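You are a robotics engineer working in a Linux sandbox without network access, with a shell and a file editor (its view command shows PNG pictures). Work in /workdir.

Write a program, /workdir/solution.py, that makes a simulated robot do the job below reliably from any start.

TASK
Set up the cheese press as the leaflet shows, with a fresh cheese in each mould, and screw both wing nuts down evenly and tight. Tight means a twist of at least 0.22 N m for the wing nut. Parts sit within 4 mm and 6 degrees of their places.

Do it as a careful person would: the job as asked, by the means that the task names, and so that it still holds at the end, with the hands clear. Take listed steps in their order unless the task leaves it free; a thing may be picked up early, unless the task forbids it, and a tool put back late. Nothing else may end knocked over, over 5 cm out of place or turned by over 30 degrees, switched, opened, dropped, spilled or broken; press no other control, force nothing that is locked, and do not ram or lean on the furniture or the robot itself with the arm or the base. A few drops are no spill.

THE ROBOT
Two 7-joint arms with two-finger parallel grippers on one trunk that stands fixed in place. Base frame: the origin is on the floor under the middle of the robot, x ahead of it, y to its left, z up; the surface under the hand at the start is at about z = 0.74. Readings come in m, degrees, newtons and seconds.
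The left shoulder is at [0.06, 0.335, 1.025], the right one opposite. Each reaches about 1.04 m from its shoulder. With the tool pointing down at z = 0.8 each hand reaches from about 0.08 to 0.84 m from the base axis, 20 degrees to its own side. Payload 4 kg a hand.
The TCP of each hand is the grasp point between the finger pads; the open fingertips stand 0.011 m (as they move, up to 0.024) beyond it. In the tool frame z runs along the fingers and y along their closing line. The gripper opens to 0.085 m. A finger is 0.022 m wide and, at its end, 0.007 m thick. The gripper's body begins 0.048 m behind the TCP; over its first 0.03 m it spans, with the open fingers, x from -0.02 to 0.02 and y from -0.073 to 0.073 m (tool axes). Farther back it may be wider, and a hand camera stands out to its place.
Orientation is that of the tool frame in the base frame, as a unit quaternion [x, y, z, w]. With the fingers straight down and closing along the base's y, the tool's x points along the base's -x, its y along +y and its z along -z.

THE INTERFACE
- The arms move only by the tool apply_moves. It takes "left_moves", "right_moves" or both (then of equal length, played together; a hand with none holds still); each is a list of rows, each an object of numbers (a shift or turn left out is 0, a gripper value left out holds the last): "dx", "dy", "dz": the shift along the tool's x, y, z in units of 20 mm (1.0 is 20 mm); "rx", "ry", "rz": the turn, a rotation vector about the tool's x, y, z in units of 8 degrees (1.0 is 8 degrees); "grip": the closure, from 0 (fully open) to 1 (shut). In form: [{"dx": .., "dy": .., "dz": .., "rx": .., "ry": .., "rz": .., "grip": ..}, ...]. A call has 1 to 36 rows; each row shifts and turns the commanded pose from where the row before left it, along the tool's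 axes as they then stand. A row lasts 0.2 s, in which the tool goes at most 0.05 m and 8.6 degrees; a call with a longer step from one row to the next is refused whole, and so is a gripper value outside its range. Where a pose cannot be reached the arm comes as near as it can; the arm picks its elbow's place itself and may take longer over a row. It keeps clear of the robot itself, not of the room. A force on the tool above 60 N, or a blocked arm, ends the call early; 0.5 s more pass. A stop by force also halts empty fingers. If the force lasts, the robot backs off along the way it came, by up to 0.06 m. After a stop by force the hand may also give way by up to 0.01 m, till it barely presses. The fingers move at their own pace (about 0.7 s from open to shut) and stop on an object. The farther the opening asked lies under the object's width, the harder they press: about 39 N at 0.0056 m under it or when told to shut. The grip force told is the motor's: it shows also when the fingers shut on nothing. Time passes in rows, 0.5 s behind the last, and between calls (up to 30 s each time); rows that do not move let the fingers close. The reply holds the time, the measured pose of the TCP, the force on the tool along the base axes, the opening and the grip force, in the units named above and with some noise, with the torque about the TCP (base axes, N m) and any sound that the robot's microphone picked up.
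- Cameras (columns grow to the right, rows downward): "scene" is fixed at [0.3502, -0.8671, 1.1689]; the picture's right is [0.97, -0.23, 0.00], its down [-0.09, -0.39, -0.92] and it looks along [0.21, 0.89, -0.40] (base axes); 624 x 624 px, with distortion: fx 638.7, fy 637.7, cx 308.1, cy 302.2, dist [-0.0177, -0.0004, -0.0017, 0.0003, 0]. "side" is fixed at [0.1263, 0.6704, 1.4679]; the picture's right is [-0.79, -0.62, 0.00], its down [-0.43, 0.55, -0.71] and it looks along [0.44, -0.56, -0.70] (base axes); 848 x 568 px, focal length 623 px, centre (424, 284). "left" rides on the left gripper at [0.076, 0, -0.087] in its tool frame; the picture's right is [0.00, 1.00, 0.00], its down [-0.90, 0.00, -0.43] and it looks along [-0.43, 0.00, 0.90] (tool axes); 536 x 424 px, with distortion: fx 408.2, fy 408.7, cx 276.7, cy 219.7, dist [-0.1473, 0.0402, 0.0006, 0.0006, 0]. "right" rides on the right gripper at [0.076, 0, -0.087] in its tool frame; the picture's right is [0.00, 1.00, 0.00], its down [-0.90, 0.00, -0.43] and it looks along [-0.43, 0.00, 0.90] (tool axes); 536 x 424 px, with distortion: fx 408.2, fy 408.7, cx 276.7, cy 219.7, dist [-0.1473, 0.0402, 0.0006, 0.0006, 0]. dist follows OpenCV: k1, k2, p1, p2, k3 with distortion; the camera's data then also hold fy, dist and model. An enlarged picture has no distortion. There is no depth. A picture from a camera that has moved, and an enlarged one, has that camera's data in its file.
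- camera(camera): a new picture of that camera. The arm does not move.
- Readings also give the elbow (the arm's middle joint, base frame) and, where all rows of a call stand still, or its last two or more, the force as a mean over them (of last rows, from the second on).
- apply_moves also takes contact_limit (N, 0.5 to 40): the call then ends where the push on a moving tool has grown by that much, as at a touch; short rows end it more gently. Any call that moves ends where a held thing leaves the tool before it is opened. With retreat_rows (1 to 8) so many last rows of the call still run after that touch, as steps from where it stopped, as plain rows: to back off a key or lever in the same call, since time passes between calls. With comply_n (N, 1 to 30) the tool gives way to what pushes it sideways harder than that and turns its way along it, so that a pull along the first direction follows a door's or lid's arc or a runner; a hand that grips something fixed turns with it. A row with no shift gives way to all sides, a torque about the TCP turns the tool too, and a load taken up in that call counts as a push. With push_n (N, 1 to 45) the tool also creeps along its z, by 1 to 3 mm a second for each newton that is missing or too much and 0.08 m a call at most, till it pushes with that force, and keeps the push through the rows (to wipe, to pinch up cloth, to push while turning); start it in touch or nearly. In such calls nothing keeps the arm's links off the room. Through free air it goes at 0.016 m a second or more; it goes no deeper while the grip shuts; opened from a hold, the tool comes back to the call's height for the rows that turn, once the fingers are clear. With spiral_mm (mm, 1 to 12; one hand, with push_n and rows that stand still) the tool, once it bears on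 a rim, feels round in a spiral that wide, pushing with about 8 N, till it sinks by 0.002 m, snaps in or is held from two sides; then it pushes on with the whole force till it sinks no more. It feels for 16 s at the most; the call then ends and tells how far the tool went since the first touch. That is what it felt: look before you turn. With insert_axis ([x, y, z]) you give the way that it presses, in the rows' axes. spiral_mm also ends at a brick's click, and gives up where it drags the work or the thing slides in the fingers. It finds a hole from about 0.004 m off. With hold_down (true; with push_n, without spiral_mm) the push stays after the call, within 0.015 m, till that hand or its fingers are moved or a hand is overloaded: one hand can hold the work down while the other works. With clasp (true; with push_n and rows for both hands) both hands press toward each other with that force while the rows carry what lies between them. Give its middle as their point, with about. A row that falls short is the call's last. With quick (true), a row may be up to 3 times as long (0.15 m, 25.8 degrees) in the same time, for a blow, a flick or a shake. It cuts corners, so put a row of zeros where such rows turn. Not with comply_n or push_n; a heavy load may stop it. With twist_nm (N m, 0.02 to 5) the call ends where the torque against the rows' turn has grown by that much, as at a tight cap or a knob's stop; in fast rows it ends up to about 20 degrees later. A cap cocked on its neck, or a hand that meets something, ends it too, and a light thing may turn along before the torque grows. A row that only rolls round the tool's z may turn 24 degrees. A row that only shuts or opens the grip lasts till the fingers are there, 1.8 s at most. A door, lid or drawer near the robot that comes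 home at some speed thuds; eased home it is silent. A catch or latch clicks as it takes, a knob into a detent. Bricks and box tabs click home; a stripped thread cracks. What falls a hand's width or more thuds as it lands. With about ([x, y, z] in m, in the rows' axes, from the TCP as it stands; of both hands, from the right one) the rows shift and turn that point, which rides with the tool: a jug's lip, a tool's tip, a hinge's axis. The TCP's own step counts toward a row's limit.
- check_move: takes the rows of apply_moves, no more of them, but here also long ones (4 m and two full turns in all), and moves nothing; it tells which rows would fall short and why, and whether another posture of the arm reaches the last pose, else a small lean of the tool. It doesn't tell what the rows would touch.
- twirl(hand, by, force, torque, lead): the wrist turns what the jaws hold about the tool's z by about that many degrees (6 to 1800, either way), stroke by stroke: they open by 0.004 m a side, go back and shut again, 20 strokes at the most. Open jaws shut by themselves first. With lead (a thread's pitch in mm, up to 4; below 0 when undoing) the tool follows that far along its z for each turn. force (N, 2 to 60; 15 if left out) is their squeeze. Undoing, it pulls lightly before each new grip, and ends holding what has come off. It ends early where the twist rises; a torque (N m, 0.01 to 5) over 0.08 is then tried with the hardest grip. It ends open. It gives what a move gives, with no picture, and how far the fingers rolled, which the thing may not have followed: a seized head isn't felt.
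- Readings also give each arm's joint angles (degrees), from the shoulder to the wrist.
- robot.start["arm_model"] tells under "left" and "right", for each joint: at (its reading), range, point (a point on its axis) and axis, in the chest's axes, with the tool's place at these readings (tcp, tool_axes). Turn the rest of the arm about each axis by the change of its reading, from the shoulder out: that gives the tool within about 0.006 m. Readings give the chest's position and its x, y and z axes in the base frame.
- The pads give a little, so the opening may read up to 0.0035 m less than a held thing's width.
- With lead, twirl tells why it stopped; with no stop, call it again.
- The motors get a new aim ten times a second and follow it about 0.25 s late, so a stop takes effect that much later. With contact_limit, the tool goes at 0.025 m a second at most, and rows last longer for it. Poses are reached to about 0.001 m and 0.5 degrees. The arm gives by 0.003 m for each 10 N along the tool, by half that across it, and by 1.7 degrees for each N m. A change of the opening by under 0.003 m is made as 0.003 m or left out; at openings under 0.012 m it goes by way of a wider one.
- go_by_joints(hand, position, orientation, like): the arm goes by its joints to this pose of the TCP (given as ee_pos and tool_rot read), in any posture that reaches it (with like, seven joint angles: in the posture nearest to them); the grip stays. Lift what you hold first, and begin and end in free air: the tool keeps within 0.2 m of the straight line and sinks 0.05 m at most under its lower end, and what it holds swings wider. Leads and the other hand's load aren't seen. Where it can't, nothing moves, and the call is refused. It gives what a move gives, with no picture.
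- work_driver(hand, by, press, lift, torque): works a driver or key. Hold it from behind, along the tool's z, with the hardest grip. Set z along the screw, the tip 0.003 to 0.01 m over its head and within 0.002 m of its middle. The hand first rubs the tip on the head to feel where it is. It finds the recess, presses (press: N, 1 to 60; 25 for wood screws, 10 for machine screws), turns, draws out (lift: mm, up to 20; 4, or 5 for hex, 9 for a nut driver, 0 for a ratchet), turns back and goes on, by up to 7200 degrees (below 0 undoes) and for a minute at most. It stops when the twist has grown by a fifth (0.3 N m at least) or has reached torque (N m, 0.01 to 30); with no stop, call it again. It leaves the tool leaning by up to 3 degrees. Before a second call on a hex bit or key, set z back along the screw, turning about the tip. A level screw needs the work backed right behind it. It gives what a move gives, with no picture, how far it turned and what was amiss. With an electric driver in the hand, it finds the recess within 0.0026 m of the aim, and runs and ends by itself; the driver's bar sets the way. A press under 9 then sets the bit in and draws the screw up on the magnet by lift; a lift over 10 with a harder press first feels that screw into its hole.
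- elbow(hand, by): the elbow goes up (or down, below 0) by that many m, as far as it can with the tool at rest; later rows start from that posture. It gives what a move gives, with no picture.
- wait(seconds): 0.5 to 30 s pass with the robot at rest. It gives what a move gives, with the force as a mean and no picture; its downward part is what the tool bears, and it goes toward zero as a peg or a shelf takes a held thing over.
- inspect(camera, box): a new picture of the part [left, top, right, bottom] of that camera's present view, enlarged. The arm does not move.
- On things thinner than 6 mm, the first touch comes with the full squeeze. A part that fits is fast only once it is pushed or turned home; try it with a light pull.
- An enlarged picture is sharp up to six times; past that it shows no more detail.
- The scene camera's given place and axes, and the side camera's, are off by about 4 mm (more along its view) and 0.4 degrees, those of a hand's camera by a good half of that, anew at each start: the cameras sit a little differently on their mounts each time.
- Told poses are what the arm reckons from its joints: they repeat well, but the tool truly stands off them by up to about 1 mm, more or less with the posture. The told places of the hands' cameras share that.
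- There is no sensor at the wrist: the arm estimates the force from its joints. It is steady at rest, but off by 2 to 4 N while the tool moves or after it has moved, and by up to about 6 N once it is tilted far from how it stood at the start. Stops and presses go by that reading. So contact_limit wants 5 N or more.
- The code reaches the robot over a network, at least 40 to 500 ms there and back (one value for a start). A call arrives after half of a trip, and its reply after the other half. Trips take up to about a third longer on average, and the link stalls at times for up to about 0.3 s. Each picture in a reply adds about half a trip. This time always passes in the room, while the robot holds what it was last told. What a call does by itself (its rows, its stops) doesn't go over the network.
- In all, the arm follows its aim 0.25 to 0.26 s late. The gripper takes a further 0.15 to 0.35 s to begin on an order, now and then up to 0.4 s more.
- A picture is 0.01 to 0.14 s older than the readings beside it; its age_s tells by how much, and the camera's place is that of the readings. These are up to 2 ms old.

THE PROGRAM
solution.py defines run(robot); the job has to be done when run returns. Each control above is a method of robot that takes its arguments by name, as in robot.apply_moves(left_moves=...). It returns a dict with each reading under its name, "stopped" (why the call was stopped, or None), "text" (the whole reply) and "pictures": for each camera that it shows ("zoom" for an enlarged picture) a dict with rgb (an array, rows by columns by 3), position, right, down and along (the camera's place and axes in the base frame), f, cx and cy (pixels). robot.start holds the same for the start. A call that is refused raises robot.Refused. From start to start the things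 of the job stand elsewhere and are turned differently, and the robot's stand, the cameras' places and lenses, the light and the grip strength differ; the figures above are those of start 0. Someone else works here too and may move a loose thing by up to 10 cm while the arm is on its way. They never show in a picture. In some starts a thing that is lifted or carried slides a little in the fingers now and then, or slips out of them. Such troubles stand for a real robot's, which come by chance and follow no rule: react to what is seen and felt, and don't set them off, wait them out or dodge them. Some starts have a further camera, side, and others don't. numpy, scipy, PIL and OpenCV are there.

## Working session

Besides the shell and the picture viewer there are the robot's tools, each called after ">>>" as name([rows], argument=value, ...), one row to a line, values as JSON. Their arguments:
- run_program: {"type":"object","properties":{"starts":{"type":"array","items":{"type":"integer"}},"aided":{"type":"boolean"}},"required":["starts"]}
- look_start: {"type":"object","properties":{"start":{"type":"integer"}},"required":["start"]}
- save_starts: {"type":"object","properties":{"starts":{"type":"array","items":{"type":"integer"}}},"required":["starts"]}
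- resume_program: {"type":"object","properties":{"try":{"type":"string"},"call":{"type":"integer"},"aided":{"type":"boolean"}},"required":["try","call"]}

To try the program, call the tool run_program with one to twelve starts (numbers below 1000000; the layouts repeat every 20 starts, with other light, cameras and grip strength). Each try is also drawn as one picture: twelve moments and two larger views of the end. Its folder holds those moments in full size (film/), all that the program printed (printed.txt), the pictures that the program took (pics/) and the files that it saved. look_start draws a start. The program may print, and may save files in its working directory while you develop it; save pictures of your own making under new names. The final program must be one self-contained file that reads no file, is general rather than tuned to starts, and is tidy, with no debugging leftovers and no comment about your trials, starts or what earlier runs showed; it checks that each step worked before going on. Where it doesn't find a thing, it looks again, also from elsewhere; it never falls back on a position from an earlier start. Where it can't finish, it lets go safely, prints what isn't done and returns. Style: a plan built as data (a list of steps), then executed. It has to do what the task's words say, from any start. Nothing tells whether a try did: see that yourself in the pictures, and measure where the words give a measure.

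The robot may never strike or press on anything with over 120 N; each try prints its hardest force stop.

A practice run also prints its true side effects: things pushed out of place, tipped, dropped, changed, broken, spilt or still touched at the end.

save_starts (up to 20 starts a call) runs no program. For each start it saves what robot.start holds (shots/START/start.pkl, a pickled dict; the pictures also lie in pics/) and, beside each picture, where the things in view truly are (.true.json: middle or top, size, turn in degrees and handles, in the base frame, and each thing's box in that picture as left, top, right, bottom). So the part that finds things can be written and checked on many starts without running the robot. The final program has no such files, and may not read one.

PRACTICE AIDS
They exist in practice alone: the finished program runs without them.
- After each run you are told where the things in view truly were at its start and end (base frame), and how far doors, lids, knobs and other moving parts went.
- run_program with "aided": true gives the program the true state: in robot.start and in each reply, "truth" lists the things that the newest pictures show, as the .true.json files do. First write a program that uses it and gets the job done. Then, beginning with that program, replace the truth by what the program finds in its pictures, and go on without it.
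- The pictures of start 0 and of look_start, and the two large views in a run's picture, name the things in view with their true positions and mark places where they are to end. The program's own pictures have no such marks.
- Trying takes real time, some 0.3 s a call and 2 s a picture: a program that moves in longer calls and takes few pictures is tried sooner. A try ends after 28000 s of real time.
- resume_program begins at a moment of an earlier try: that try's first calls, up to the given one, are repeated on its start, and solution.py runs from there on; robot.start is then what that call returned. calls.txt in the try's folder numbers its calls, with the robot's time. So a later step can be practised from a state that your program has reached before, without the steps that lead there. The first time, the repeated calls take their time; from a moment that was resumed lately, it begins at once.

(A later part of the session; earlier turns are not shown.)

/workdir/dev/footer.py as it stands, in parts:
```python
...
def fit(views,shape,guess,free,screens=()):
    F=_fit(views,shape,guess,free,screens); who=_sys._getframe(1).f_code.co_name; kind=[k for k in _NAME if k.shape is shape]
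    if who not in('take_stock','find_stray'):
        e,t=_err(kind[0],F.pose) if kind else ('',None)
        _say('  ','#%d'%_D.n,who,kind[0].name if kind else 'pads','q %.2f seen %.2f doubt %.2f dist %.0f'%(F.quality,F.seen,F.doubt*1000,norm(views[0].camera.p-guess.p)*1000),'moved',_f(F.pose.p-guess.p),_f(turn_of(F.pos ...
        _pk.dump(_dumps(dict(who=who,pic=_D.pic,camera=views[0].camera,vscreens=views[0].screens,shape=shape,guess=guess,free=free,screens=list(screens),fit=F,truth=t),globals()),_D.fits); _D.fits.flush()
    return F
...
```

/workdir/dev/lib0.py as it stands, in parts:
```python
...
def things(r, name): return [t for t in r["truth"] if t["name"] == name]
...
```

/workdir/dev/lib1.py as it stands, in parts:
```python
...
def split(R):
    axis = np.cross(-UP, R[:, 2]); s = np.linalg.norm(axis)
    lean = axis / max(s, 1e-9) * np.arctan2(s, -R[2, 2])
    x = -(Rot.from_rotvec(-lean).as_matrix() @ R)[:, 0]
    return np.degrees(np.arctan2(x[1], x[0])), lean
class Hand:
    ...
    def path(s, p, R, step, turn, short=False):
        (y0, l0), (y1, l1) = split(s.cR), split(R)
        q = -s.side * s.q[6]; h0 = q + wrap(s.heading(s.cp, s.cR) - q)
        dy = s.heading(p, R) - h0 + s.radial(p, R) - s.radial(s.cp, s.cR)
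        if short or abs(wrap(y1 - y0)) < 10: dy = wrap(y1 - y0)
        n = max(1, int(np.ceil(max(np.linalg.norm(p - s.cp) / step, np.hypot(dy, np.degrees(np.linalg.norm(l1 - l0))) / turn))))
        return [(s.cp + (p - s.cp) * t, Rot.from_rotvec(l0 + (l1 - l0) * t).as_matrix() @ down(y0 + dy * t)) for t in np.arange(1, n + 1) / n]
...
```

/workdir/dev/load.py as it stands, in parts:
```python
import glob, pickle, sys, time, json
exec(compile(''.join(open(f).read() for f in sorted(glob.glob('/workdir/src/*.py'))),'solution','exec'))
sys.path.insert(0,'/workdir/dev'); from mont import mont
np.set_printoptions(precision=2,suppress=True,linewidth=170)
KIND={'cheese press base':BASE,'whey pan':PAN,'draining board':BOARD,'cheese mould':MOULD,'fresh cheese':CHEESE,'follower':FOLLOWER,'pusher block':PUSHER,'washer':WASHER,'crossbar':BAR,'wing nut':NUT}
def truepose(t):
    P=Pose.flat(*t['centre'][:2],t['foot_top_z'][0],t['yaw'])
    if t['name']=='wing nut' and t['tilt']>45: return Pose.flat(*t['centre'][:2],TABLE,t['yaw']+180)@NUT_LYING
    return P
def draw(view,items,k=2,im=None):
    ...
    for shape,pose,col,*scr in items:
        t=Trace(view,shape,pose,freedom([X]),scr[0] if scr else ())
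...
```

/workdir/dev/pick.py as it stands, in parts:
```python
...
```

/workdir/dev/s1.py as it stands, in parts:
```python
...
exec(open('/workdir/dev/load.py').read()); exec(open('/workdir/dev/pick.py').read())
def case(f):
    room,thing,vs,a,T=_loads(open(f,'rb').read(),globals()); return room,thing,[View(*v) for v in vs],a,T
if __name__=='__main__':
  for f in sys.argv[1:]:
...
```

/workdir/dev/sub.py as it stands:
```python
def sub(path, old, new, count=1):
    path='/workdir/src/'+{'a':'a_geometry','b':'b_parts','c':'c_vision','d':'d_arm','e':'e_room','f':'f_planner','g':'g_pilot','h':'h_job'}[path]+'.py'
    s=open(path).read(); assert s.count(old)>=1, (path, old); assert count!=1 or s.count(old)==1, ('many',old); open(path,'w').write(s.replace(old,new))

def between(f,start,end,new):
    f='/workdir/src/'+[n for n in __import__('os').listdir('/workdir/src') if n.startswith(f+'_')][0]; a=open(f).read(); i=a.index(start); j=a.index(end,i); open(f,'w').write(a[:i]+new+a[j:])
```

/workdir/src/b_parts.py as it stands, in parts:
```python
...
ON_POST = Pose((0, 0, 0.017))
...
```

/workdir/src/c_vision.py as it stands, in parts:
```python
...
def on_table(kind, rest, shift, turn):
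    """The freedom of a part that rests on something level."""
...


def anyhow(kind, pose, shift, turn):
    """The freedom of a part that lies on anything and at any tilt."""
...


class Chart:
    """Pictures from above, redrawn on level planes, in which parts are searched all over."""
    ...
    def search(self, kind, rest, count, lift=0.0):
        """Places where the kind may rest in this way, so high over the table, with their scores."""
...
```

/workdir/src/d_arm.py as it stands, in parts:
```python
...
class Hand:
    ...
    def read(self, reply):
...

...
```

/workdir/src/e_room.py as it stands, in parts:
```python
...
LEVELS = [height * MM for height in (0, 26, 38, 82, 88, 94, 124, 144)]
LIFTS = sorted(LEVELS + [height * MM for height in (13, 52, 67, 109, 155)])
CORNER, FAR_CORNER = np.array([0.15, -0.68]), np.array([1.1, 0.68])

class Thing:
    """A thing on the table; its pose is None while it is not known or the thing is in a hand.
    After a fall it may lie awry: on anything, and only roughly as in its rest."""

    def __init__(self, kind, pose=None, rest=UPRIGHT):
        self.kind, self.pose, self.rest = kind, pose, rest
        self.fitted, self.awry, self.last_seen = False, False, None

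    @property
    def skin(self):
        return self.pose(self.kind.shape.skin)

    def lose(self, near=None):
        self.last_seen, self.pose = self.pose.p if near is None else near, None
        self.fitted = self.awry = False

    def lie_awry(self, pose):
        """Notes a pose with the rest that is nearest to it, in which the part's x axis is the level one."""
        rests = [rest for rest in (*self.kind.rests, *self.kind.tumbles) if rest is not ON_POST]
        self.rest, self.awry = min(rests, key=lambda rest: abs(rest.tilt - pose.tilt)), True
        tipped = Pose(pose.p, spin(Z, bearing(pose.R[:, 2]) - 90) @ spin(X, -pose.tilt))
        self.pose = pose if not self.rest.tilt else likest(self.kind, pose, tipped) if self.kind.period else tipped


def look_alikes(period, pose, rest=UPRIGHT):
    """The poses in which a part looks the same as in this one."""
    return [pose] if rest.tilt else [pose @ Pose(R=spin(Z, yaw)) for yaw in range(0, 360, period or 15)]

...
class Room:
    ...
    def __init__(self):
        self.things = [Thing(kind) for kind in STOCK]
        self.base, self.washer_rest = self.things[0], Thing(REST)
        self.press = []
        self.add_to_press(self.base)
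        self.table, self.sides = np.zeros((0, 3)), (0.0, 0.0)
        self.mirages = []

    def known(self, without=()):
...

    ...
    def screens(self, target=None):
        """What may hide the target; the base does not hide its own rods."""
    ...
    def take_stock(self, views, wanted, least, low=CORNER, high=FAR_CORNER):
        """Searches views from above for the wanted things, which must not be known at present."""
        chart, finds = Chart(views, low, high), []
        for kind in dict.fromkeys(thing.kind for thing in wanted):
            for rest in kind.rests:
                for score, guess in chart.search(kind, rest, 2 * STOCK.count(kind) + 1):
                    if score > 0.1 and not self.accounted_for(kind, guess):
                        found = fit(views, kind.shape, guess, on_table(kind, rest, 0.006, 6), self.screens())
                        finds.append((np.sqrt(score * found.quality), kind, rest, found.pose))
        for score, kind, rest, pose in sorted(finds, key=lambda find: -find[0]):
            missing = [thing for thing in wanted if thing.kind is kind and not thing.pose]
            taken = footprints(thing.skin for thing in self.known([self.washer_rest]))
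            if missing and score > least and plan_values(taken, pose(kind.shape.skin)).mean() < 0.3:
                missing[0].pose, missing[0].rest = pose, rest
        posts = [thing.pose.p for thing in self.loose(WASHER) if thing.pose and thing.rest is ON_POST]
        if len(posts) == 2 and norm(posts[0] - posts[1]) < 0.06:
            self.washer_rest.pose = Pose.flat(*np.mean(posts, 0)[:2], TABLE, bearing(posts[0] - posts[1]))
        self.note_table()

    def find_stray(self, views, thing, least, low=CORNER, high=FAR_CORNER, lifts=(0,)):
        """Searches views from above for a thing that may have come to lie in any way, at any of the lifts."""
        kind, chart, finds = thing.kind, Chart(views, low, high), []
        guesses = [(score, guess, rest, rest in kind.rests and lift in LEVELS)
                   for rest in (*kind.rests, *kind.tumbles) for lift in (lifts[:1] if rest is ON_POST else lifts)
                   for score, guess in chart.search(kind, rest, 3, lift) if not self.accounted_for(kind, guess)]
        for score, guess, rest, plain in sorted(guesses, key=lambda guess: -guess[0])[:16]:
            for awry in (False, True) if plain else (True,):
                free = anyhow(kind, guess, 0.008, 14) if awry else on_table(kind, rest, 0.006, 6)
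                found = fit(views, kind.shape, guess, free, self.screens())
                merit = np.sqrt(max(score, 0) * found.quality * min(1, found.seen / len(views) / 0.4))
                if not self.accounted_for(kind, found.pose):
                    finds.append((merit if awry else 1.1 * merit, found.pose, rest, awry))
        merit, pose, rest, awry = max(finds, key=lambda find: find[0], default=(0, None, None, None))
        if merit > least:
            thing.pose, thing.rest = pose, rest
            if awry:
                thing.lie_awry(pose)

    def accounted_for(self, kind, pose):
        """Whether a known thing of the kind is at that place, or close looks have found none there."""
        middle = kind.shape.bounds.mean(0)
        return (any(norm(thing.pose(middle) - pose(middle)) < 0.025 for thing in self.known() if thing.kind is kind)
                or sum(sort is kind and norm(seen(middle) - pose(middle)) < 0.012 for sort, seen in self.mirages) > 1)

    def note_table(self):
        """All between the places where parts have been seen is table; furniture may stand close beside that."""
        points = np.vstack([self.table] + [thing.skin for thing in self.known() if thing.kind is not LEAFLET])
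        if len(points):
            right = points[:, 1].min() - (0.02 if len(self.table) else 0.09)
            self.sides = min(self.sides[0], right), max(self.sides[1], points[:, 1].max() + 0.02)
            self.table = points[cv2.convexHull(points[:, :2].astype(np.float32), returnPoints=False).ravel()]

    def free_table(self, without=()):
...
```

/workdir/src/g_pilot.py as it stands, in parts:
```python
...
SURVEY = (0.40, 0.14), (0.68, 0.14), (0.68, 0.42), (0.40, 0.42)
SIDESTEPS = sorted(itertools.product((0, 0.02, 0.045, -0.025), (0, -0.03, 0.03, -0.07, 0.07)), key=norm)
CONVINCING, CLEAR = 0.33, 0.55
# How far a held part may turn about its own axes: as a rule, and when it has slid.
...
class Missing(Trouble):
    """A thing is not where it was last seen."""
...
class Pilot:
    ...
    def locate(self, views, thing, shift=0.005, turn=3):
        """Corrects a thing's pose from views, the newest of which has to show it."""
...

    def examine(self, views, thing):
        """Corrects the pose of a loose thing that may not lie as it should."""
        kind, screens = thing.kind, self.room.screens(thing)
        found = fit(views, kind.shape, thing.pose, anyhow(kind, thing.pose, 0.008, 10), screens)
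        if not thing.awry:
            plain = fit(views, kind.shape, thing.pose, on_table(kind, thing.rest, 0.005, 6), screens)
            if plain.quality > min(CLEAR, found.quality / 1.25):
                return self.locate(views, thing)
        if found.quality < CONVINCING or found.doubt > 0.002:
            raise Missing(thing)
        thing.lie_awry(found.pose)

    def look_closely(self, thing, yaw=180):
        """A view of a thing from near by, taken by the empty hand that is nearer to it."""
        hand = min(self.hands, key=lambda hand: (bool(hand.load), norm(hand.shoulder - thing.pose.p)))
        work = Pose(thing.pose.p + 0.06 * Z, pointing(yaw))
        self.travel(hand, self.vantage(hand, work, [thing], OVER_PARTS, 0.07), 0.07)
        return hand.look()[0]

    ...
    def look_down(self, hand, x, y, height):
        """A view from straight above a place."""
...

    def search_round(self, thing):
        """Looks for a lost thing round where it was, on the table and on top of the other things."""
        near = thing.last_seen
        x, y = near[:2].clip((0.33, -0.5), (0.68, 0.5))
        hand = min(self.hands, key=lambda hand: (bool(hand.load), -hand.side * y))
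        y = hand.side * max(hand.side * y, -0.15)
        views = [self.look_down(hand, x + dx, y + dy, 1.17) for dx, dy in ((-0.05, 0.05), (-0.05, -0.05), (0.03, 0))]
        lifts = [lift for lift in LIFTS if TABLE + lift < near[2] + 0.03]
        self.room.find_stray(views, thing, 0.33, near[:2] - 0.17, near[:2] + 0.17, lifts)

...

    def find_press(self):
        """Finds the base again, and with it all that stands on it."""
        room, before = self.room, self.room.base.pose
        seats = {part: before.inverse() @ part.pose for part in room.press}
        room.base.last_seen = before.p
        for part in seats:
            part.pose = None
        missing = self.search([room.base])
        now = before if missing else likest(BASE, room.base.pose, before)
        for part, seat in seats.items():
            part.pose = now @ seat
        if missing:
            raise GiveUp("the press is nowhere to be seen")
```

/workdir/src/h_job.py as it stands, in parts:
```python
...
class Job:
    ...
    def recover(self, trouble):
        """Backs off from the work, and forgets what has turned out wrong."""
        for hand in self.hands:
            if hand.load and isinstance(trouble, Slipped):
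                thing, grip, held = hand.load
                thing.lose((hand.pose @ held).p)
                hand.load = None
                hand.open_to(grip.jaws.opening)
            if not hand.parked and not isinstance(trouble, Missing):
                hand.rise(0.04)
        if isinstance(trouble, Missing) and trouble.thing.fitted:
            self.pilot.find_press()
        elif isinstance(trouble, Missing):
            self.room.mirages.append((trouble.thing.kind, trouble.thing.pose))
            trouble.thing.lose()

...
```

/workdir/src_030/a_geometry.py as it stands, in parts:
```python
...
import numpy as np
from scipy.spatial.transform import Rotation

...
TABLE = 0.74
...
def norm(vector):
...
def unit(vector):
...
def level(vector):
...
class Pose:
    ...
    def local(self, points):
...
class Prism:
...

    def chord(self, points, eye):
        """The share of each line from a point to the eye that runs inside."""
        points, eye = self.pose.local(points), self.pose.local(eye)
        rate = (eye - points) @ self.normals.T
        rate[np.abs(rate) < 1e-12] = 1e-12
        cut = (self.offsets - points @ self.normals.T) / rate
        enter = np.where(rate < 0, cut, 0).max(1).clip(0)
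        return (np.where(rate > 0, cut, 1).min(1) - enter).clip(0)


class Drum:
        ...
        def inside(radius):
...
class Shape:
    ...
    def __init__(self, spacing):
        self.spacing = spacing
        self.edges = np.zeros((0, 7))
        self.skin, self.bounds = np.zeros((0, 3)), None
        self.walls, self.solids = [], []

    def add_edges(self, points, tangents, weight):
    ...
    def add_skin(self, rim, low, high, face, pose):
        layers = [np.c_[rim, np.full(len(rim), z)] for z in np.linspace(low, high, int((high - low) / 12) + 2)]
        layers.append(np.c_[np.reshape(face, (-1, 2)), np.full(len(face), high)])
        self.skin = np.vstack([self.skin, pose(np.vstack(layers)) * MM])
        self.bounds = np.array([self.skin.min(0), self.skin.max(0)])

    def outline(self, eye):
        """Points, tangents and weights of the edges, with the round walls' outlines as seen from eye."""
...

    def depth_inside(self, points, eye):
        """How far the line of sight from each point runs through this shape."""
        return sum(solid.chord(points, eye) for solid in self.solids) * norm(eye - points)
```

View /workdir/dev/m1.png

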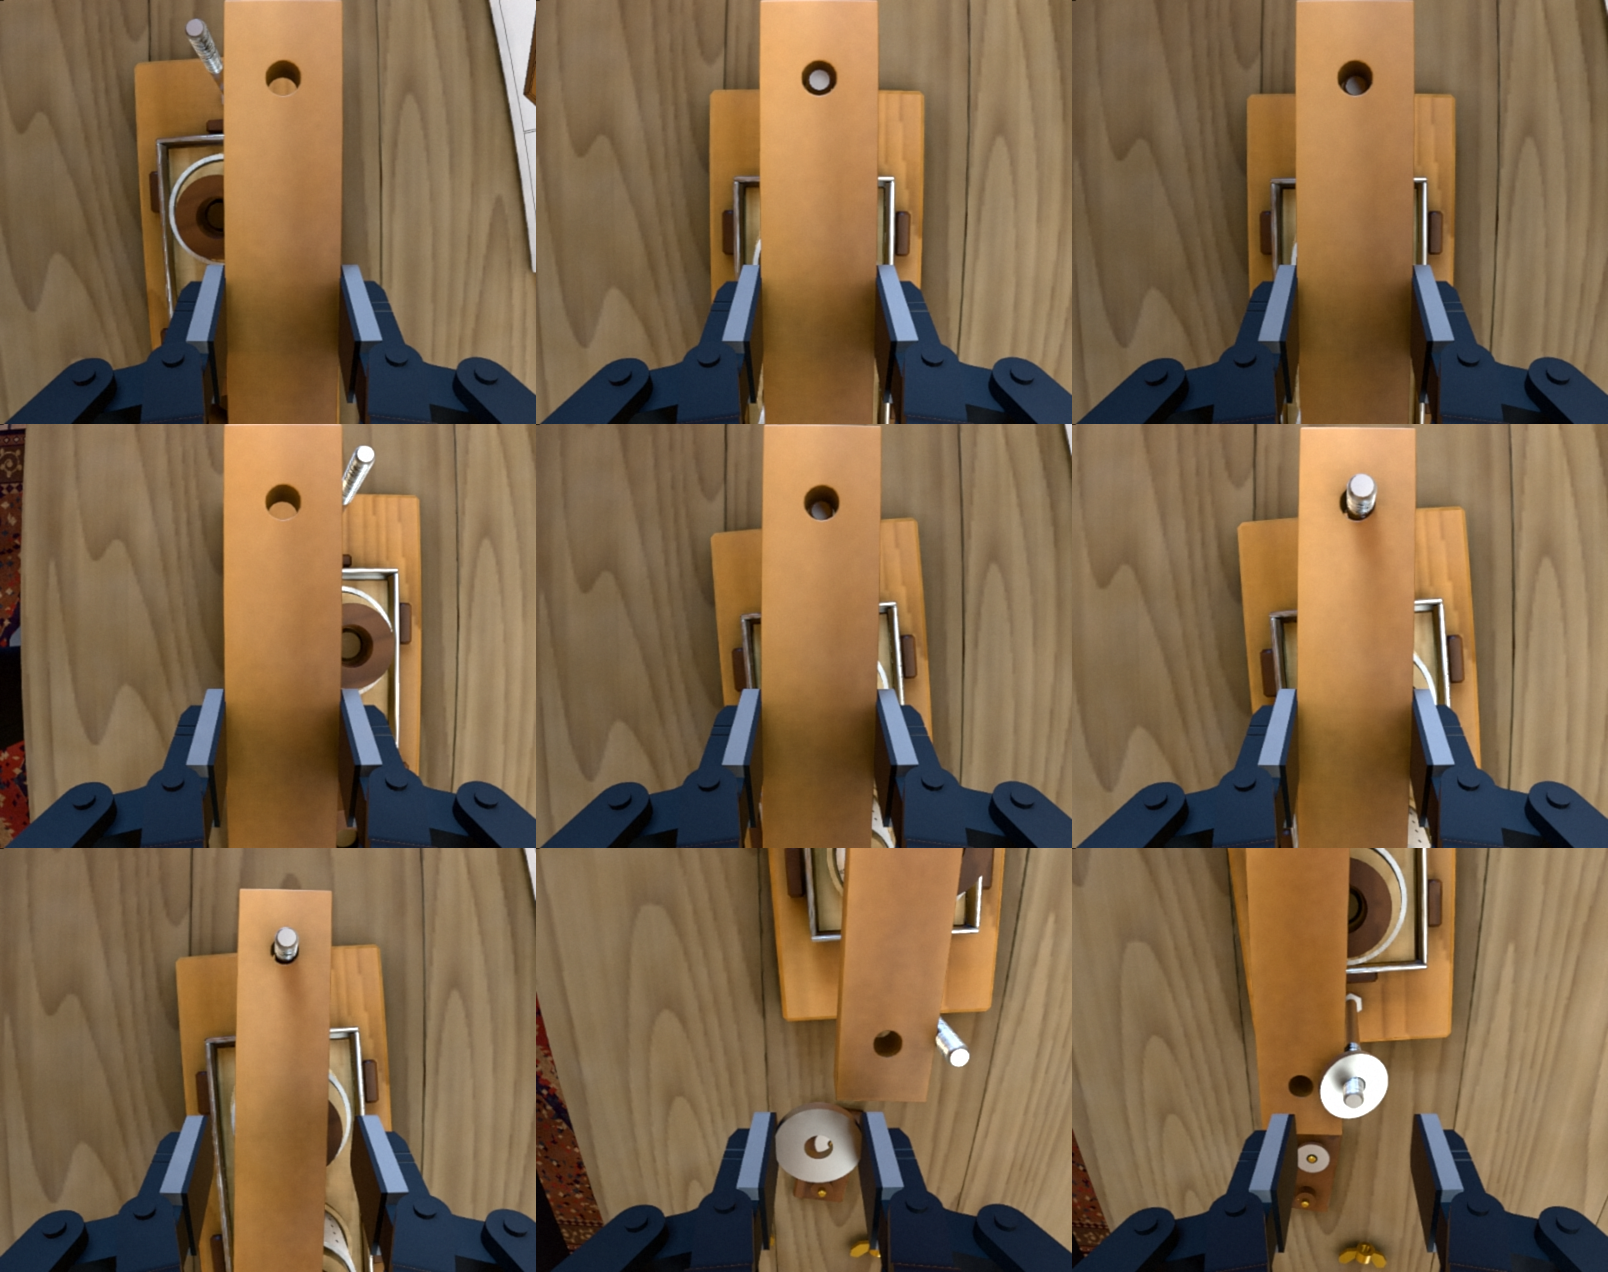

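```bash
cd /workdir; grep -h "TROUBLE" runs/030_*/log.txt runs/032_*/log.txt | sed -E 's/^[0-9]+ [0-9]+s //; s/[0-9]+\.[0-9]+/N/' | sort | uniq -c | sort -rn; grep -c "crossbar stays" runs/030_*/log.txt | tr '\n' ' '; for f in runs/030_*/log.txt; do echo $f $(grep -B40 "DONE 11" $f | grep -E "check_hold crossbar|locate base|locate rod" | sed -E 's/.*#[0-9]+ (\w+ \w+).*err(\([^)]*\))( dyaw \S+)?( tilt \S+)?.*/\1\2\3\4/' | sed 's/check_hold crossbar/bar/; s/locate //' | sed -n '1p;3p;4p' | tr '\n' '|'); done
```

```text
     12 TROUBLE Missing the wing nut is not where it was
      8 TROUBLE Slipped the pusher block slipped out of the fingers
      8 TROUBLE Slipped the follower slipped out of the fingers
      7 TROUBLE Slipped the mould slipped out of the fingers
      6 TROUBLE Slipped the cheese slipped out of the fingers
      5 TROUBLE Trouble the fingers shut to N mm on the wing nut
      5 TROUBLE Trouble the fingers shut to N mm on the cheese
      3 TROUBLE Missing the mould is not where it was
      3 TROUBLE Missing the crossbar is not where it was
      2 TROUBLE Trouble the follower stays N mm above its place
      2 TROUBLE Trouble the crossbar stays N mm above its place
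      2 TROUBLE Slipped the wing nut slipped out of the fingers
      2 TROUBLE Slipped the draining board slipped out of the fingers
      2 TROUBLE Slipped the crossbar slipped out of the fingers
      2 TROUBLE Missing the pusher block is not where it was
      2 TROUBLE Missing the cheese is not where it was
      1 TROUBLE Trouble the whey pan stays N mm above its place
      1 TROUBLE Trouble the washer stays N mm above its place
      1 TROUBLE Trouble the washer does not sit in its place
      1 TROUBLE Trouble the left arm fell 47 mm short
      1 TROUBLE Trouble the left arm fell 46 mm short
      1 TROUBLE Trouble the left arm fell 43 mm short
      1 TROUBLE Trouble the left arm fell 24 mm short
      1 TROUBLE Trouble the left arm fell 17 mm short
      1 TROUBLE Trouble the follower lies N mm off its place
      1 TROUBLE Trouble the fingers shut to N mm on the pusher block
      1 TROUBLE Slipped the washer slipped out of the fingers
      1 TROUBLE Missing the follower is not where it was
      1 TROUBLE Missing the draining board is not where it was
runs/030_start0/log.txt:0 runs/030_start1/log.txt:0 runs/030_start10/log.txt:0 runs/030_start11/log.txt:0 runs/030_start14/log.txt:0 runs/030_start16/log.txt:0 runs/030_start2/log.txt:0 runs/030_start3/log.txt:0 runs/030_start4/log.txt:0 runs/030_start5/log.txt:0 runs/030_start7/log.txt:0 runs/030_start8/log.txt:0 runs/030_start0/log.txt
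runs/030_start1/log.txt bar(-0.4 0.4 -0.4) dyaw -0.1 tilt 0.5/0|base(-1.3 0.1 0.5) dyaw 0.4 tilt 0.0/0|rod(-1.9 0.0 -0.0)|
runs/030_start10/log.txt bar(-0.5 0.6 0.3) dyaw 0.3 tilt 0.6/0|base(0.1 0.3 0.5) dyaw 0.1 tilt 0.0/0|rod(0.0 0.3 -0.0)|
runs/030_start11/log.txt bar(-0.4 0.3 0.4) dyaw -0.3 tilt 0.5/0|base(-1.6 1.3 0.5) dyaw -0.5 tilt 0.0/0|rod(-0.2 0.9 -0.0)|
runs/030_start14/log.txt
runs/030_start16/log.txt bar(0.1 -0.1 0.4) dyaw -0.4 tilt 0.3/0|base(-1.5 0.4 0.5) dyaw -0.3 tilt 0.0/0|rod(-0.7 0.3 -0.0)|
runs/030_start2/log.txt bar(0.4 0.5 -0.2) dyaw -0.2 tilt 0.4/0|base(1.1 0.2 0.5) dyaw 0.2 tilt 0.0/0|rod(0.3 0.1 -0.0)|
runs/030_start3/log.txt bar(0.5 0.0 -0.6) dyaw -0.1 tilt 0.2/0|base(1.4 -0.6 0.5) dyaw -0.1 tilt 0.0/0|base(1.3 -0.7 0.5) dyaw -0.1 tilt 0.0/0|
runs/030_start4/log.txt bar(0.4 0.7 -0.1) dyaw -0.1 tilt 0.1/0|base(1.5 -0.0 0.5) dyaw 0.4 tilt 0.0/0|rod(2.0 0.1 -0.0)|
runs/030_start5/log.txt bar(1.2 -1.0 -0.3) dyaw -0.2 tilt 0.6/0|base(-0.1 -0.6 0.5) dyaw -0.2 tilt 0.0/0|base(-0.1 -0.6 0.5) dyaw -0.2 tilt 0.0/0|
runs/030_start7/log.txt bar(-2.3 0.4 -0.8) dyaw 0.0 tilt 0.6/6|bar(-2.9 -0.5 -0.4) dyaw 0.0 tilt 0.0/7|bar(-3.0 -0.2 0.0) dyaw -0.0 tilt 0.2/7|
runs/030_start8/log.txt bar(0.3 -0.9 2.3) dyaw 0.5 tilt 1.6/4|base(-1.4 -0.2 0.5) dyaw 0.4 tilt 0.0/0|rod(-1.2 -0.5 -0.0)|
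```

```bash
cd /workdir; cat > /tmp/e.py <<'E'
import sys; sys.path.insert(0,'/workdir/dev')
from sub import sub, between
between('e','    def find_stray(','    def note_table(','''    def find_stray(self, views, thing, least, low=CORNER, high=FAR_CORNER, lifts=(0,)):
        """Searches views from above for a thing that may have come to lie in any way, at any of the lifts."""
        kind, chart, finds = thing.kind, Chart(views, low, high), []
        guesses = [(score, guess, rest, rest in kind.rests and lift in LEVELS)
                   for rest in (*kind.rests, *kind.tumbles) for lift in (lifts[:1] if rest is ON_POST else lifts)
                   for score, guess in chart.search(kind, rest, 3, lift) if self.may_lie(thing, guess, 0.01)]
        for score, guess, rest, plain in sorted(guesses, key=lambda guess: -guess[0])[:16]:
            for awry in (False, True) if plain else (True,):
                free = anyhow(kind, guess, 0.008, 14) if awry else on_table(kind, rest, 0.006, 6)
                found = fit(views, kind.shape, guess, free, self.screens())
                merit = np.sqrt(max(score, 0) * found.quality * min(1, found.seen / len(views) / 0.4))
                if self.may_lie(thing, found.pose):
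                    finds.append((merit if awry else 1.1 * merit, found.pose, rest, awry))
        merit, pose, rest, awry = max(finds, key=lambda find: find[0], default=(0, None, None, None))
        if merit > least:
            thing.pose, thing.rest = pose, rest
            if awry:
                thing.lie_awry(pose)

    def may_lie(self, thing, pose, leeway=0.005):
        """Whether a thing could lie there: on something, not in anything, and not where it was sought in vain."""
        shape, others = thing.kind.shape, self.known([thing])
        skin, middle = pose(shape.skin), pose(shape.bounds.mean(0))
        height = skin[:, 2].min() - TABLE
        if height < -leeway or sum(norm(place - middle) < 0.012 for place in thing.mirages) > 1:
            return False
        core, sky = skin - 0.003 * unit(skin - middle), middle + 9 * Z
        cover = sum(other.kind.shape.depth_inside(other.pose.local(core), other.pose.local(sky))
                    for other in others if norm(other.skin - middle).min() < 0.15)
        gaps = (cKDTree(skin).query(other.skin, distance_upper_bound=0.02)[0].min() - 0.004 for other in others)
        return np.mean(cover > leeway) < 0.1 and (height < leeway or any(gap < leeway for gap in gaps))

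''')
sub('e','''                    if score > 0.1 and not self.accounted_for(kind, guess):''','''                    if score > 0.1:''')
sub('e','''        self.fitted, self.awry, self.last_seen = False, False, None
''','''        self.fitted, self.awry, self.last_seen, self.mirages = False, False, None, []
''')
sub('e','''        self.mirages = []
''','')
sub('a','from scipy.spatial.transform import Rotation','from scipy.spatial import cKDTree\nfrom scipy.spatial.transform import Rotation')
sub('h','''            self.room.mirages.append((trouble.thing.kind, trouble.thing.pose))
''','''            trouble.thing.mirages.append(trouble.thing.skin.mean(0))
''')
E
python /tmp/e.py; sed -i 's/def case(f):/def case(f):\n    Thing.mirages=[]/' dev/s1.py; F=$(ls runs/032*/stray*.pkl); (python dev/s1.py $(echo "$F" | head -20) > /tmp/a.txt 2>&1 &  python dev/s1.py $(echo "$F" | tail -20) > /tmp/b.txt 2>&1; wait); cat /tmp/a.txt /tmp/b.txt
```

```text
start20/stray_100 mould | [688 445 770] t90 | [686 444 771] t89 awry ERR 2 32s
start20/stray_63 draining | [494 -19 758] t0 | [493 -18 758] t0  ERR 1 23s
start21/stray_142 cheese | [379 105 762] t180 | [379 106 763] t0  ERR 1 27s
start21/stray_175 follower | [655 222 756] t0 | [654 221 754] t0  ERR 2 44s
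start21/stray_256 crossbar | [622 -58 786] t114 | [617 -64 781] t112 awry ERR 10 28s
start21/stray_265 crossbar | [622 -58 786] t114 | [595 -49 779] t91 awry ERR 29 17s
start21/stray_273 crossbar | [622 -58 786] t114 | [595 -50 778] t92 awry ERR 29 17s
start21/stray_281 crossbar | [622 -58 786] t114 | [597 -51 780] t92 awry ERR 26 15s
start21/stray_80 mould | [399 175 765] t0 | [399 175 765] t0  ERR 0 29s
start24/stray_150 cheese | [439 222 766] t90 | [443 223 768] t90 awry ERR 4 31s
start24/stray_209 follower | [697 177 756] t0 | [697 178 757] t1 awry ERR 1 46s
start24/stray_67 draining | [532 159 804] t0 | [533 159 803] t0 awry ERR 2 16s
start25/stray_127 cheese | [455 136 762] t0 | [454 134 763] t0  ERR 2 26s
start25/stray_163 cheese | [381 -22 762] t180 | [551 -72 830] t0 awry ERR 190 28s
start25/stray_215 cheese | [381 -22 762] t180 | [381 -25 763] t0  ERR 3 14s
start25/stray_249 follower | [595 352 756] t0 | [593 351 754] t0  ERR 3 41s
start25/stray_268 follower | [446  32 756] t0 | [446  30 754] t0  ERR 3 41s
start25/stray_277 follower | [425  93 756] t0 | [424  91 754] t0  ERR 3 15s
start25/stray_309 follower | [423 346 756] t0 | [422 344 754] t0  ERR 3 33s
start28/stray_107 mould | [372 175 765] t0 | [371 176 765] t0  ERR 1 13s
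start28/stray_154 cheese | [440  31 762] t0 | [438  30 763] t0  ERR 3 28s
start28/stray_188 follower | [419 -65 755] t136 | [418 -64 756] t134 awry ERR 1 40s
start28/stray_235 follower | [564   0 837] t0 | [564   0 836] t0  ERR 1 50s
start28/stray_254 pusher b | | [ 582 -251  758] t17 awry ERR -1 24s
start28/stray_271 pusher b | | [ 581 -251  761] t22 awry ERR -1 24s
start28/stray_95 mould | [323 196 765] t0 | [320 196 765] t0  ERR 3 28s
start31/stray_174 pusher b | [327 -44 755] t0 | [328 -45 755] t0  ERR 2 22s
start31/stray_210 pusher b | [416  86 755] t0 | [417  84 755] t0  ERR 2 24s
start31/stray_245 crossbar | [ 764 -141  750] t0 | [ 763 -142  750] t0  ERR 2 13s
start31/stray_311 washer | [ 492 -185  759] t0 | [ 491 -186  759] t0  ERR 1 14s
start34/stray_189 pusher b | [ 121 -234   20] t0 | [ 556 -198  781] t89 awry ERR 877 21s
start34/stray_210 pusher b | [ 121 -234   20] t0 | [ 577 -238  763] t88 awry ERR 872 11s
start34/stray_220 pusher b | [ 121 -234   20] t0 | [ 578 -237  764] t93 awry ERR 873 7s
start34/stray_241 pusher b | [ 269 -492   24] t90 [ 121 -234   20] t0 | [ 568 -198  768] t90 awry ERR 854 20s
start34/stray_81 mould | [479 -56 765] t0 | [480 -55 765] t0  ERR 1 26s
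start36/stray_103 mould | [523  46 803] t0 | [524  46 803] t0  ERR 1 23s
start36/stray_136 cheese | [377  68 766] t90 | [380  67 764] t90 awry ERR 4 27s
start36/stray_194 follower | [415  27 756] t0 | [415  25 754] t0  ERR 2 44s
start36/stray_254 pusher b | [423 -16 758] t90 | [423 -18 757] t89 awry ERR 2 21s
start36/stray_271 pusher b | [ 376 -110  759] t90 | [ 376 -112  758] t90 awry ERR 2 23s
```

```bash
cd /workdir; cat > /tmp/e.py <<'E'
import sys; sys.path.insert(0,'/workdir/dev')
from sub import sub, between
between('e','    def may_lie(','    def note_table(','''    def may_lie(self, thing, pose, leeway=0.004):
        """Whether a thing could lie there: on something, not in anything, and not where it was sought in vain."""
        shape = thing.kind.shape
        skin, middle = pose(shape.skin), pose(shape.middle)
        gap = skin[:, 2].min() - TABLE
        if gap < -1.5 * leeway or sum(norm(place - middle) < 0.012 for place in thing.mirages) > 1:
            return False
        for other in self.known([thing]):
            if other.kind is thing.kind and norm(other.middle - middle) < max(0.025, 0.9 * shape.size.min()):
                return False
            gap = min(gap, shape.distance(pose.local(other.skin)), other.kind.shape.distance(other.pose.local(skin)))
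        return abs(gap) < 1.5 * leeway and gap > -leeway or -1.5 * leeway < gap == skin[:, 2].min() - TABLE < 0

''')
sub('e','''        gap = skin[:, 2].min() - TABLE
        if gap < -1.5 * leeway or sum(''','''        gap = skin[:, 2].min() - TABLE
        if gap < -leeway or sum(''')
sub('e','''        return abs(gap) < 1.5 * leeway and gap > -leeway or -1.5 * leeway < gap == skin[:, 2].min() - TABLE < 0
''','''        return abs(gap) < leeway
''')
sub('e','leeway=0.004','leeway=0.005')
sub('e','''    def lose(self''','''    @property
    def middle(self):
        return self.pose(self.kind.shape.middle)

    def lose(self''')
sub('h','trouble.thing.skin.mean(0)','trouble.thing.middle')
sub('a','from scipy.spatial import cKDTree\n','')
sub('a','''        self.pose = pose

    def chord''','''        self.pose = pose

    def distance(self, points):
        return (self.pose.local(points) @ self.normals.T - self.offsets).max(1)

    def chord''')
sub('a','''    def chord(self, points, eye):
        ray = eye''','''    def distance(self, points):
        radii, heights = norm(points[:, :2] - self.centre), points[:, 2]
        return np.max([radii - self.radius, (self.bore or -1) - radii, self.low - heights, heights - self.high], 0)

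    def chord(self, points, eye):
        ray = eye''')
sub('a','''    def depth_inside(self''','''    def distance(self, points):
        """How far the nearest of the points is from the shape, below 0 if it is inside."""
        return min(solid.distance(points).min() for solid in self.solids)

    def depth_inside(self''')
sub('a','''        self.bounds = np.array([self.skin.min(0), self.skin.max(0)])
''','''        self.bounds = np.array([self.skin.min(0), self.skin.max(0)])
        self.middle, self.size = self.bounds.mean(0), np.ptp(self.bounds, axis=0)
''')
sub('a','np.zeros((0, 3)), None\n','np.zeros((0, 3)), None\n        self.middle = self.size = None\n')
E
python /tmp/e.py; sed -i 's/shape\.bounds\.mean(0)/shape.middle/' src/*.py; cat dev/sub.py
cat > dev/s2.py <<'E'
# merits of all stray hypotheses
exec(open('/workdir/dev/s1.py').read().split("if __name__")[0])
import inspect
src=open('/workdir/src/e_room.py').read(); a=src.index('    def find_stray('); b=src.index('    def may_lie(')
code='class R2:\n'+src[a:b].replace("        merit, pose, rest, awry = max(","        thing.finds=finds\n        merit, pose, rest, awry = max(")
exec(code)
for f in sys.argv[1:]:
    room,thing,views,a,T=case(f); R2.find_stray(room,views,thing,*a); out=[]
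    for m,p,r,aw in sorted(thing.finds,key=lambda x:-x[0]):
        c=p(thing.kind.shape.middle)
        if len(out)<3 and all(norm(c-o[0])>.006 or abs(p.tilt-o[2])>20 for o in out): out.append((c,m,p.tilt,aw))
    print(f[14:-4].replace('/stray',''),thing.kind.name[:6],*['%s t%d'%(np.round(np.array(t['centre'])*1000).astype(int),t['tilt']) for t in T[:1]],*['| %.2f e%.0f t%d%s'%(m,1000*min([norm(c-t['centre']) for t in T],default=norm(c-(.523,-.271,.759))),tl,'a'*aw) for c,m,tl,aw in out],flush=True)
E
F=$(ls runs/032*/stray*.pkl); (python dev/s2.py $(echo "$F" | head -20) > /tmp/a.txt 2>&1 &  python dev/s2.py $(echo "$F" | tail -20) > /tmp/b.txt 2>&1; wait); cat /tmp/a.txt /tmp/b.txt
```

```text
def sub(path, old, new, count=1):
    path='/workdir/src/'+{'a':'a_geometry','b':'b_parts','c':'c_vision','d':'d_arm','e':'e_room','f':'f_planner','g':'g_pilot','h':'h_job'}[path]+'.py'
    s=open(path).read(); assert s.count(old)>=1, (path, old); assert count!=1 or s.count(old)==1, ('many',old); open(path,'w').write(s.replace(old,new))

def between(f,start,end,new):
    f='/workdir/src/'+[n for n in __import__('os').listdir('/workdir/src') if n.startswith(f+'_')][0]; a=open(f).read(); i=a.index(start); j=a.index(end,i); open(f,'w').write(a[:i]+new+a[j:])
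20_100 mould [688 445 770] t90 | 0.52 e2 t89a | 0.32 e313 t74a | 0.25 e55 t55a
20_63 draini [494 -19 758] t0 | 0.68 e1 t0 | 0.44 e26 t0 | 0.36 e20 t9a
21_142 cheese [379 105 762] t180 | 0.68 e1 t0 | 0.51 e188 t0 | 0.47 e188 t0
21_175 follow [655 222 756] t0 | 0.74 e2 t0 | 0.45 e249 t133a | 0.45 e181 t157a
21_256 crossb [622 -58 786] t114 | 0.30 e19 t105a | 0.30 e165 t83a | 0.30 e163 t84a
21_265 crossb [622 -58 786] t114 | 0.35 e5 t87a | 0.31 e38 t83a | 0.31 e55 t82a
21_273 crossb [622 -58 786] t114 | 0.31 e17 t80a | 0.31 e35 t92a | 0.29 e32 t91a
21_281 crossb [622 -58 786] t114 | 0.32 e20 t80a | 0.30 e24 t91a | 0.29 e37 t90a
21_80 mould [399 175 765] t0 | 0.77 e0 t0 | 0.33 e11 t80a | 0.29 e148 t72a
24_150 cheese [439 222 766] t90 | 0.67 e4 t90a | 0.49 e180 t0 | 0.48 e184 t0
24_209 follow [697 177 756] t0 | 0.64 e1 t1a | 0.44 e161 t173a | 0.43 e160 t151a
24_67 draini [532 159 804] t0 | 0.65 e2 t0a | 0.55 e9 t0 | 0.49 e21 t0
25_127 cheese [455 136 762] t0 | 0.78 e2 t0 | 0.37 e8 t92a | 0.26 e42 t74a
25_163 cheese [381 -22 762] t180 | 0.50 e198 t0 | 0.46 e200 t0 | 0.45 e2 t0
25_215 cheese [381 -22 762] t180 | 0.51 e3 t0 | 0.32 e5 t91a | 0.22 e44 t75a
25_249 follow [595 352 756] t0 | 0.73 e3 t0 | 0.22 e161 t0 | 0.22 e27 t79a
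25_268 follow [446  32 756] t0 | 0.74 e3 t0 | 0.48 e136 t164a | 0.42 e165 t163a
25_277 follow [425  93 756] t0 | 0.75 e3 t0 | 0.25 e186 t97a
25_309 follow [423 346 756] t0 | 0.51 e3 t0 | 0.27 e266 t149a | 0.27 e255 t147a
28_107 mould [372 175 765] t0 | 0.70 e1 t0 | 0.57 e9 t12a | 0.38 e10 t13a
28_154 cheese [440  31 762] t0 | 0.73 e3 t0 | 0.53 e8 t14a | 0.46 e186 t0
28_188 follow [419 -65 755] t136 | 0.71 e1 t134a | 0.45 e175 t163a | 0.44 e177 t136a
28_235 follow [564   0 837] t0 | 0.72 e1 t0 | 0.66 e6 t0 | 0.57 e3 t162a
28_254 pusher | 0.42 e63 t17a | 0.39 e60 t107a | 0.37 e62 t105a
28_271 pusher | 0.37 e62 t106a | 0.34 e12 t101a | 0.34 e60 t34a
28_95 mould [323 196 765] t0 | 0.70 e3 t0 | 0.51 e6 t12a | 0.38 e20 t45a
31_174 pusher [327 -44 755] t0 | 0.64 e2 t0 | 0.30 e4 t93a | 0.29 e223 t93a
31_210 pusher [416  86 755] t0 | 0.60 e2 t0 | 0.44 e4 t20a | 0.35 e26 t0
31_245 crossb [ 764 -141  750] t0 | 0.72 e2 t0 | 0.43 e36 t0 | 0.40 e29 t2a
31_311 washer [ 492 -185  759] t0 | 0.89 e1 t0 | 0.70 e9 t0 | 0.46 e25 t73a
34_189 pusher [ 121 -234   20] t0 | 0.43 e864 t107a | 0.42 e877 t89a | 0.39 e889 t16a
34_210 pusher [ 121 -234   20] t0 | 0.37 e872 t88a | 0.37 e860 t11a | 0.35 e878 t0
34_220 pusher [ 121 -234   20] t0 | 0.40 e873 t93a | 0.39 e878 t39a | 0.37 e871 t33a
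34_241 pusher [ 269 -492   24] t90 | 0.37 e854 t90a | 0.37 e857 t18a | 0.36 e861 t90a
34_81 mould [479 -56 765] t0 | 0.70 e1 t0 | 0.52 e7 t13a | 0.32 e131 t76a
36_103 mould [523  46 803] t0 | 0.71 e1 t0 | 0.62 e13 t0 | 0.54 e8 t1a
36_136 cheese [377  68 766] t90 | 0.69 e4 t90a | 0.49 e193 t0 | 0.49 e196 t0
36_194 follow [415  27 756] t0 | 0.69 e2 t0 | 0.47 e133 t168a | 0.45 e132 t133a
36_254 pusher [423 -16 758] t90 | 0.46 e2 t89a | 0.41 e228 t106a | 0.34 e253 t75a
36_271 pusher [ 376 -110  759] t90 | 0.47 e2 t90a | 0.41 e196 t106a | 0.39 e3 t69a
```

```bash
cd /workdir; cat > /tmp/e.py <<'E'
import sys; sys.path.insert(0,'/workdir/dev')
from sub import sub, between
between('e','    def find_stray(','    def may_lie(','''    def whereabouts(self, views, thing, low=CORNER, high=FAR_CORNER, lifts=(0,)):
        """Where views from above suggest that a lost thing lies, in any way and at any of the lifts; best first."""
        kind, chart, finds = thing.kind, Chart(views, low, high), []
        guesses = [(score, guess, rest, rest in kind.rests and lift in LEVELS)
                   for rest in (*kind.rests, *kind.tumbles) for lift in (lifts[:1] if rest is ON_POST else lifts)
                   for score, guess in chart.search(kind, rest, 3, lift) if score and self.may_lie(thing, guess, 0.011)]
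        for score, guess, rest, plain in sorted(guesses, key=lambda guess: -guess[0])[:16]:
            for awry in (False, True) if plain else (True,):
                free = anyhow(kind, guess, 0.008, 14) if awry else on_table(kind, rest, 0.006, 6)
                found = fit(views, kind.shape, guess, free, self.screens())
                merit = np.sqrt(score * found.quality * min(1, found.seen / len(views) / 0.4))
                if self.may_lie(thing, found.pose):
                    finds.append(Find(merit if awry else 1.1 * merit, found.pose, rest, awry))
        return sorted(finds, key=lambda find: -find.merit)

''')
sub('e','''        """Whether a thing could lie there: on something, not in anything, and not where it was sought in vain."""''','''        """Whether a thing could lie there: on something, and not in anything."""''')
sub('e','''        if gap < -leeway or sum(norm(place - middle) < 0.012 for place in thing.mirages) > 1:
            return False
''','')
sub('e','''self.fitted, self.awry, self.last_seen, self.mirages = False, False, None, []''','''self.fitted, self.awry, self.last_seen = False, False, None''')
sub('e','''

class Thing:''','''
Find = namedtuple("Find", "merit pose rest awry")


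class Thing:''')
sub('e','''    def lie_awry(''','''    def assume(self, find):
        self.pose, self.rest, self.awry = find.pose, find.rest, False
        if find.awry:
            self.lie_awry(find.pose)

    def lie_awry(''')
sub('h','''            trouble.thing.mirages.append(trouble.thing.middle)
''','')
between('g','    def examine(','    def look_closely(','''    def examine(self, views, thing):
        """Corrects the pose of a loose thing that may not lie as it should."""
        kind, screens = thing.kind, self.room.screens(thing)
        found = fit(views, kind.shape, thing.pose, anyhow(kind, thing.pose, 0.008, 10), screens)
        if not thing.awry:
            plain = fit(views, kind.shape, thing.pose, on_table(kind, thing.rest, 0.005, 6), screens)
            if plain.quality > min(CLEAR, found.quality / 1.25):
                return self.locate(views, thing)
        found = fit(views, kind.shape, found.pose, anyhow(kind, found.pose, 0.005, 8), screens)
        if found.quality < LIKELY or found.doubt > 0.0025 or not self.room.may_lie(thing, found.pose, 0.007):
            raise Missing(thing)
        thing.lie_awry(found.pose)

''')
sub('g','CONVINCING, CLEAR = 0.33, 0.55','CONVINCING, LIKELY, CLEAR = 0.33, 0.47, 0.55')
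between('g','    def search_round(','    def find_press(','''    def make_out(self, thing, find):
        """Looks closely from two sides at a place where a lost thing may be; tells whether it is there."""
        thing.assume(find)
        middle, foot = thing.middle, thing.skin[:, 2].min() - TABLE
        views = [self.look_closely(thing, yaw) for yaw in (135, 225)]
        thing.pose = None
        lifts = [lift for lift in LIFTS if abs(lift - foot) < 0.035]
        reach = 0.04 + thing.kind.shape.size.max() / 2
        finds = self.room.whereabouts(views, thing, middle[:2] - reach, middle[:2] + reach, lifts)
        if finds and finds[0].merit > 0.4:
            thing.assume(finds[0])
            with contextlib.suppress(Missing):
                self.examine(views, thing)
                self.room.note_table()
                return True
        thing.pose = None
        return False

    def follow_up(self, thing, finds):
        """Tries the three likeliest places for a lost thing."""
        tried = []
        for find in finds:
            place = find.pose(thing.kind.shape.middle)
            if find.merit > 0.27 and len(tried) < 3 and all(norm(level(place - other)) > 0.035 for other in tried):
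                if self.make_out(thing, find):
                    return
                tried.append(place)

    def look_round(self, thing):
        """Where a lost thing may be round where it was, on the table and on top of the other things."""
        near = thing.last_seen
        x, y = near[:2].clip((0.33, -0.5), (0.68, 0.5))
        hand = min(self.hands, key=lambda hand: (bool(hand.load), -hand.side * y))
        y = hand.side * max(hand.side * y, -0.15)
        views = [self.look_down(hand, x + dx, y + dy, 1.17) for dx, dy in ((-0.05, 0.05), (-0.05, -0.05), (0.03, 0))]
        lifts = [lift for lift in LIFTS if TABLE + lift < near[2] + 0.03]
        reach = 0.15 + thing.kind.shape.size.max() / 2
        return self.room.whereabouts(views, thing, near[:2] - reach, near[:2] + reach, lifts)

    def search(self, wanted):
        """Looks for things that are not known: first round where they were, then all over, from new places."""
        strays = [thing for thing in wanted if thing.last_seen is not None]
        for thing in strays:
            self.follow_up(thing, self.look_round(thing))
        for ahead, outward, least in (0, 0, 0.33), (-0.06, 0.07, 0.29), (0.03, -0.08, 0.25):
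            wanted = [thing for thing in wanted if not thing.pose]
            if wanted:
                views = [self.look_down(hand, x + ahead, (y + outward) * hand.side, 1.19)
                         for hand in self.hands for x, y in SURVEY]
                self.room.take_stock(views, [thing for thing in wanted if thing not in strays], least)
                for thing in (thing for thing in wanted if thing in strays):
                    self.follow_up(thing, self.room.whereabouts(views, thing))
        return [thing for thing in wanted if not thing.pose]

''')
E
python /tmp/e.py; grep -n "examine cheese" runs/032_start{24,36}/log.txt | grep -E "tilt (8|9)[0-9]" | cut -c1-150; sed -n '/def find_press/,$p' src/g_pilot.py
```

```text
runs/032_start24/log.txt:109:152 340s    #47 examine cheese q 0.71 seen 0.94 doubt 0.59 dist 161 moved (-2.0 -0.2 -1.3) (0.2 -0.4 -0.1) err(1.6 0.7 0.
runs/032_start24/log.txt:111:154 347s    #48 examine cheese q 0.66 seen 0.70 doubt 0.82 dist 153 moved (-1.0 -0.9 2.1) (-1.6 3.5 0.0) err(0.5 -0.2 1.0
runs/032_start36/log.txt:111:138 373s    #43 examine cheese q 0.72 seen 0.94 doubt 0.56 dist 161 moved (-1.1 1.1 0.6) (-0.0 -0.1 0.0) err(1.6 0.1 -1.5
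runs/032_start36/log.txt:113:140 376s    #44 examine cheese q 0.72 seen 0.97 doubt 0.54 dist 170 moved (-0.3 0.1 -0.6) (-0.0 -0.1 -0.0) err(1.3 0.3 -2
    def find_press(self):
        """Finds the base again, and with it all that stands on it."""
        room, before = self.room, self.room.base.pose
        seats = {part: before.inverse() @ part.pose for part in room.press}
        room.base.last_seen = before.p
        for part in seats:
            part.pose = None
        missing = self.search([room.base])
        now = before if missing else likest(BASE, room.base.pose, before)
        for part, seat in seats.items():
            part.pose = now @ seat
        if missing:
            raise GiveUp("the press is nowhere to be seen")
```

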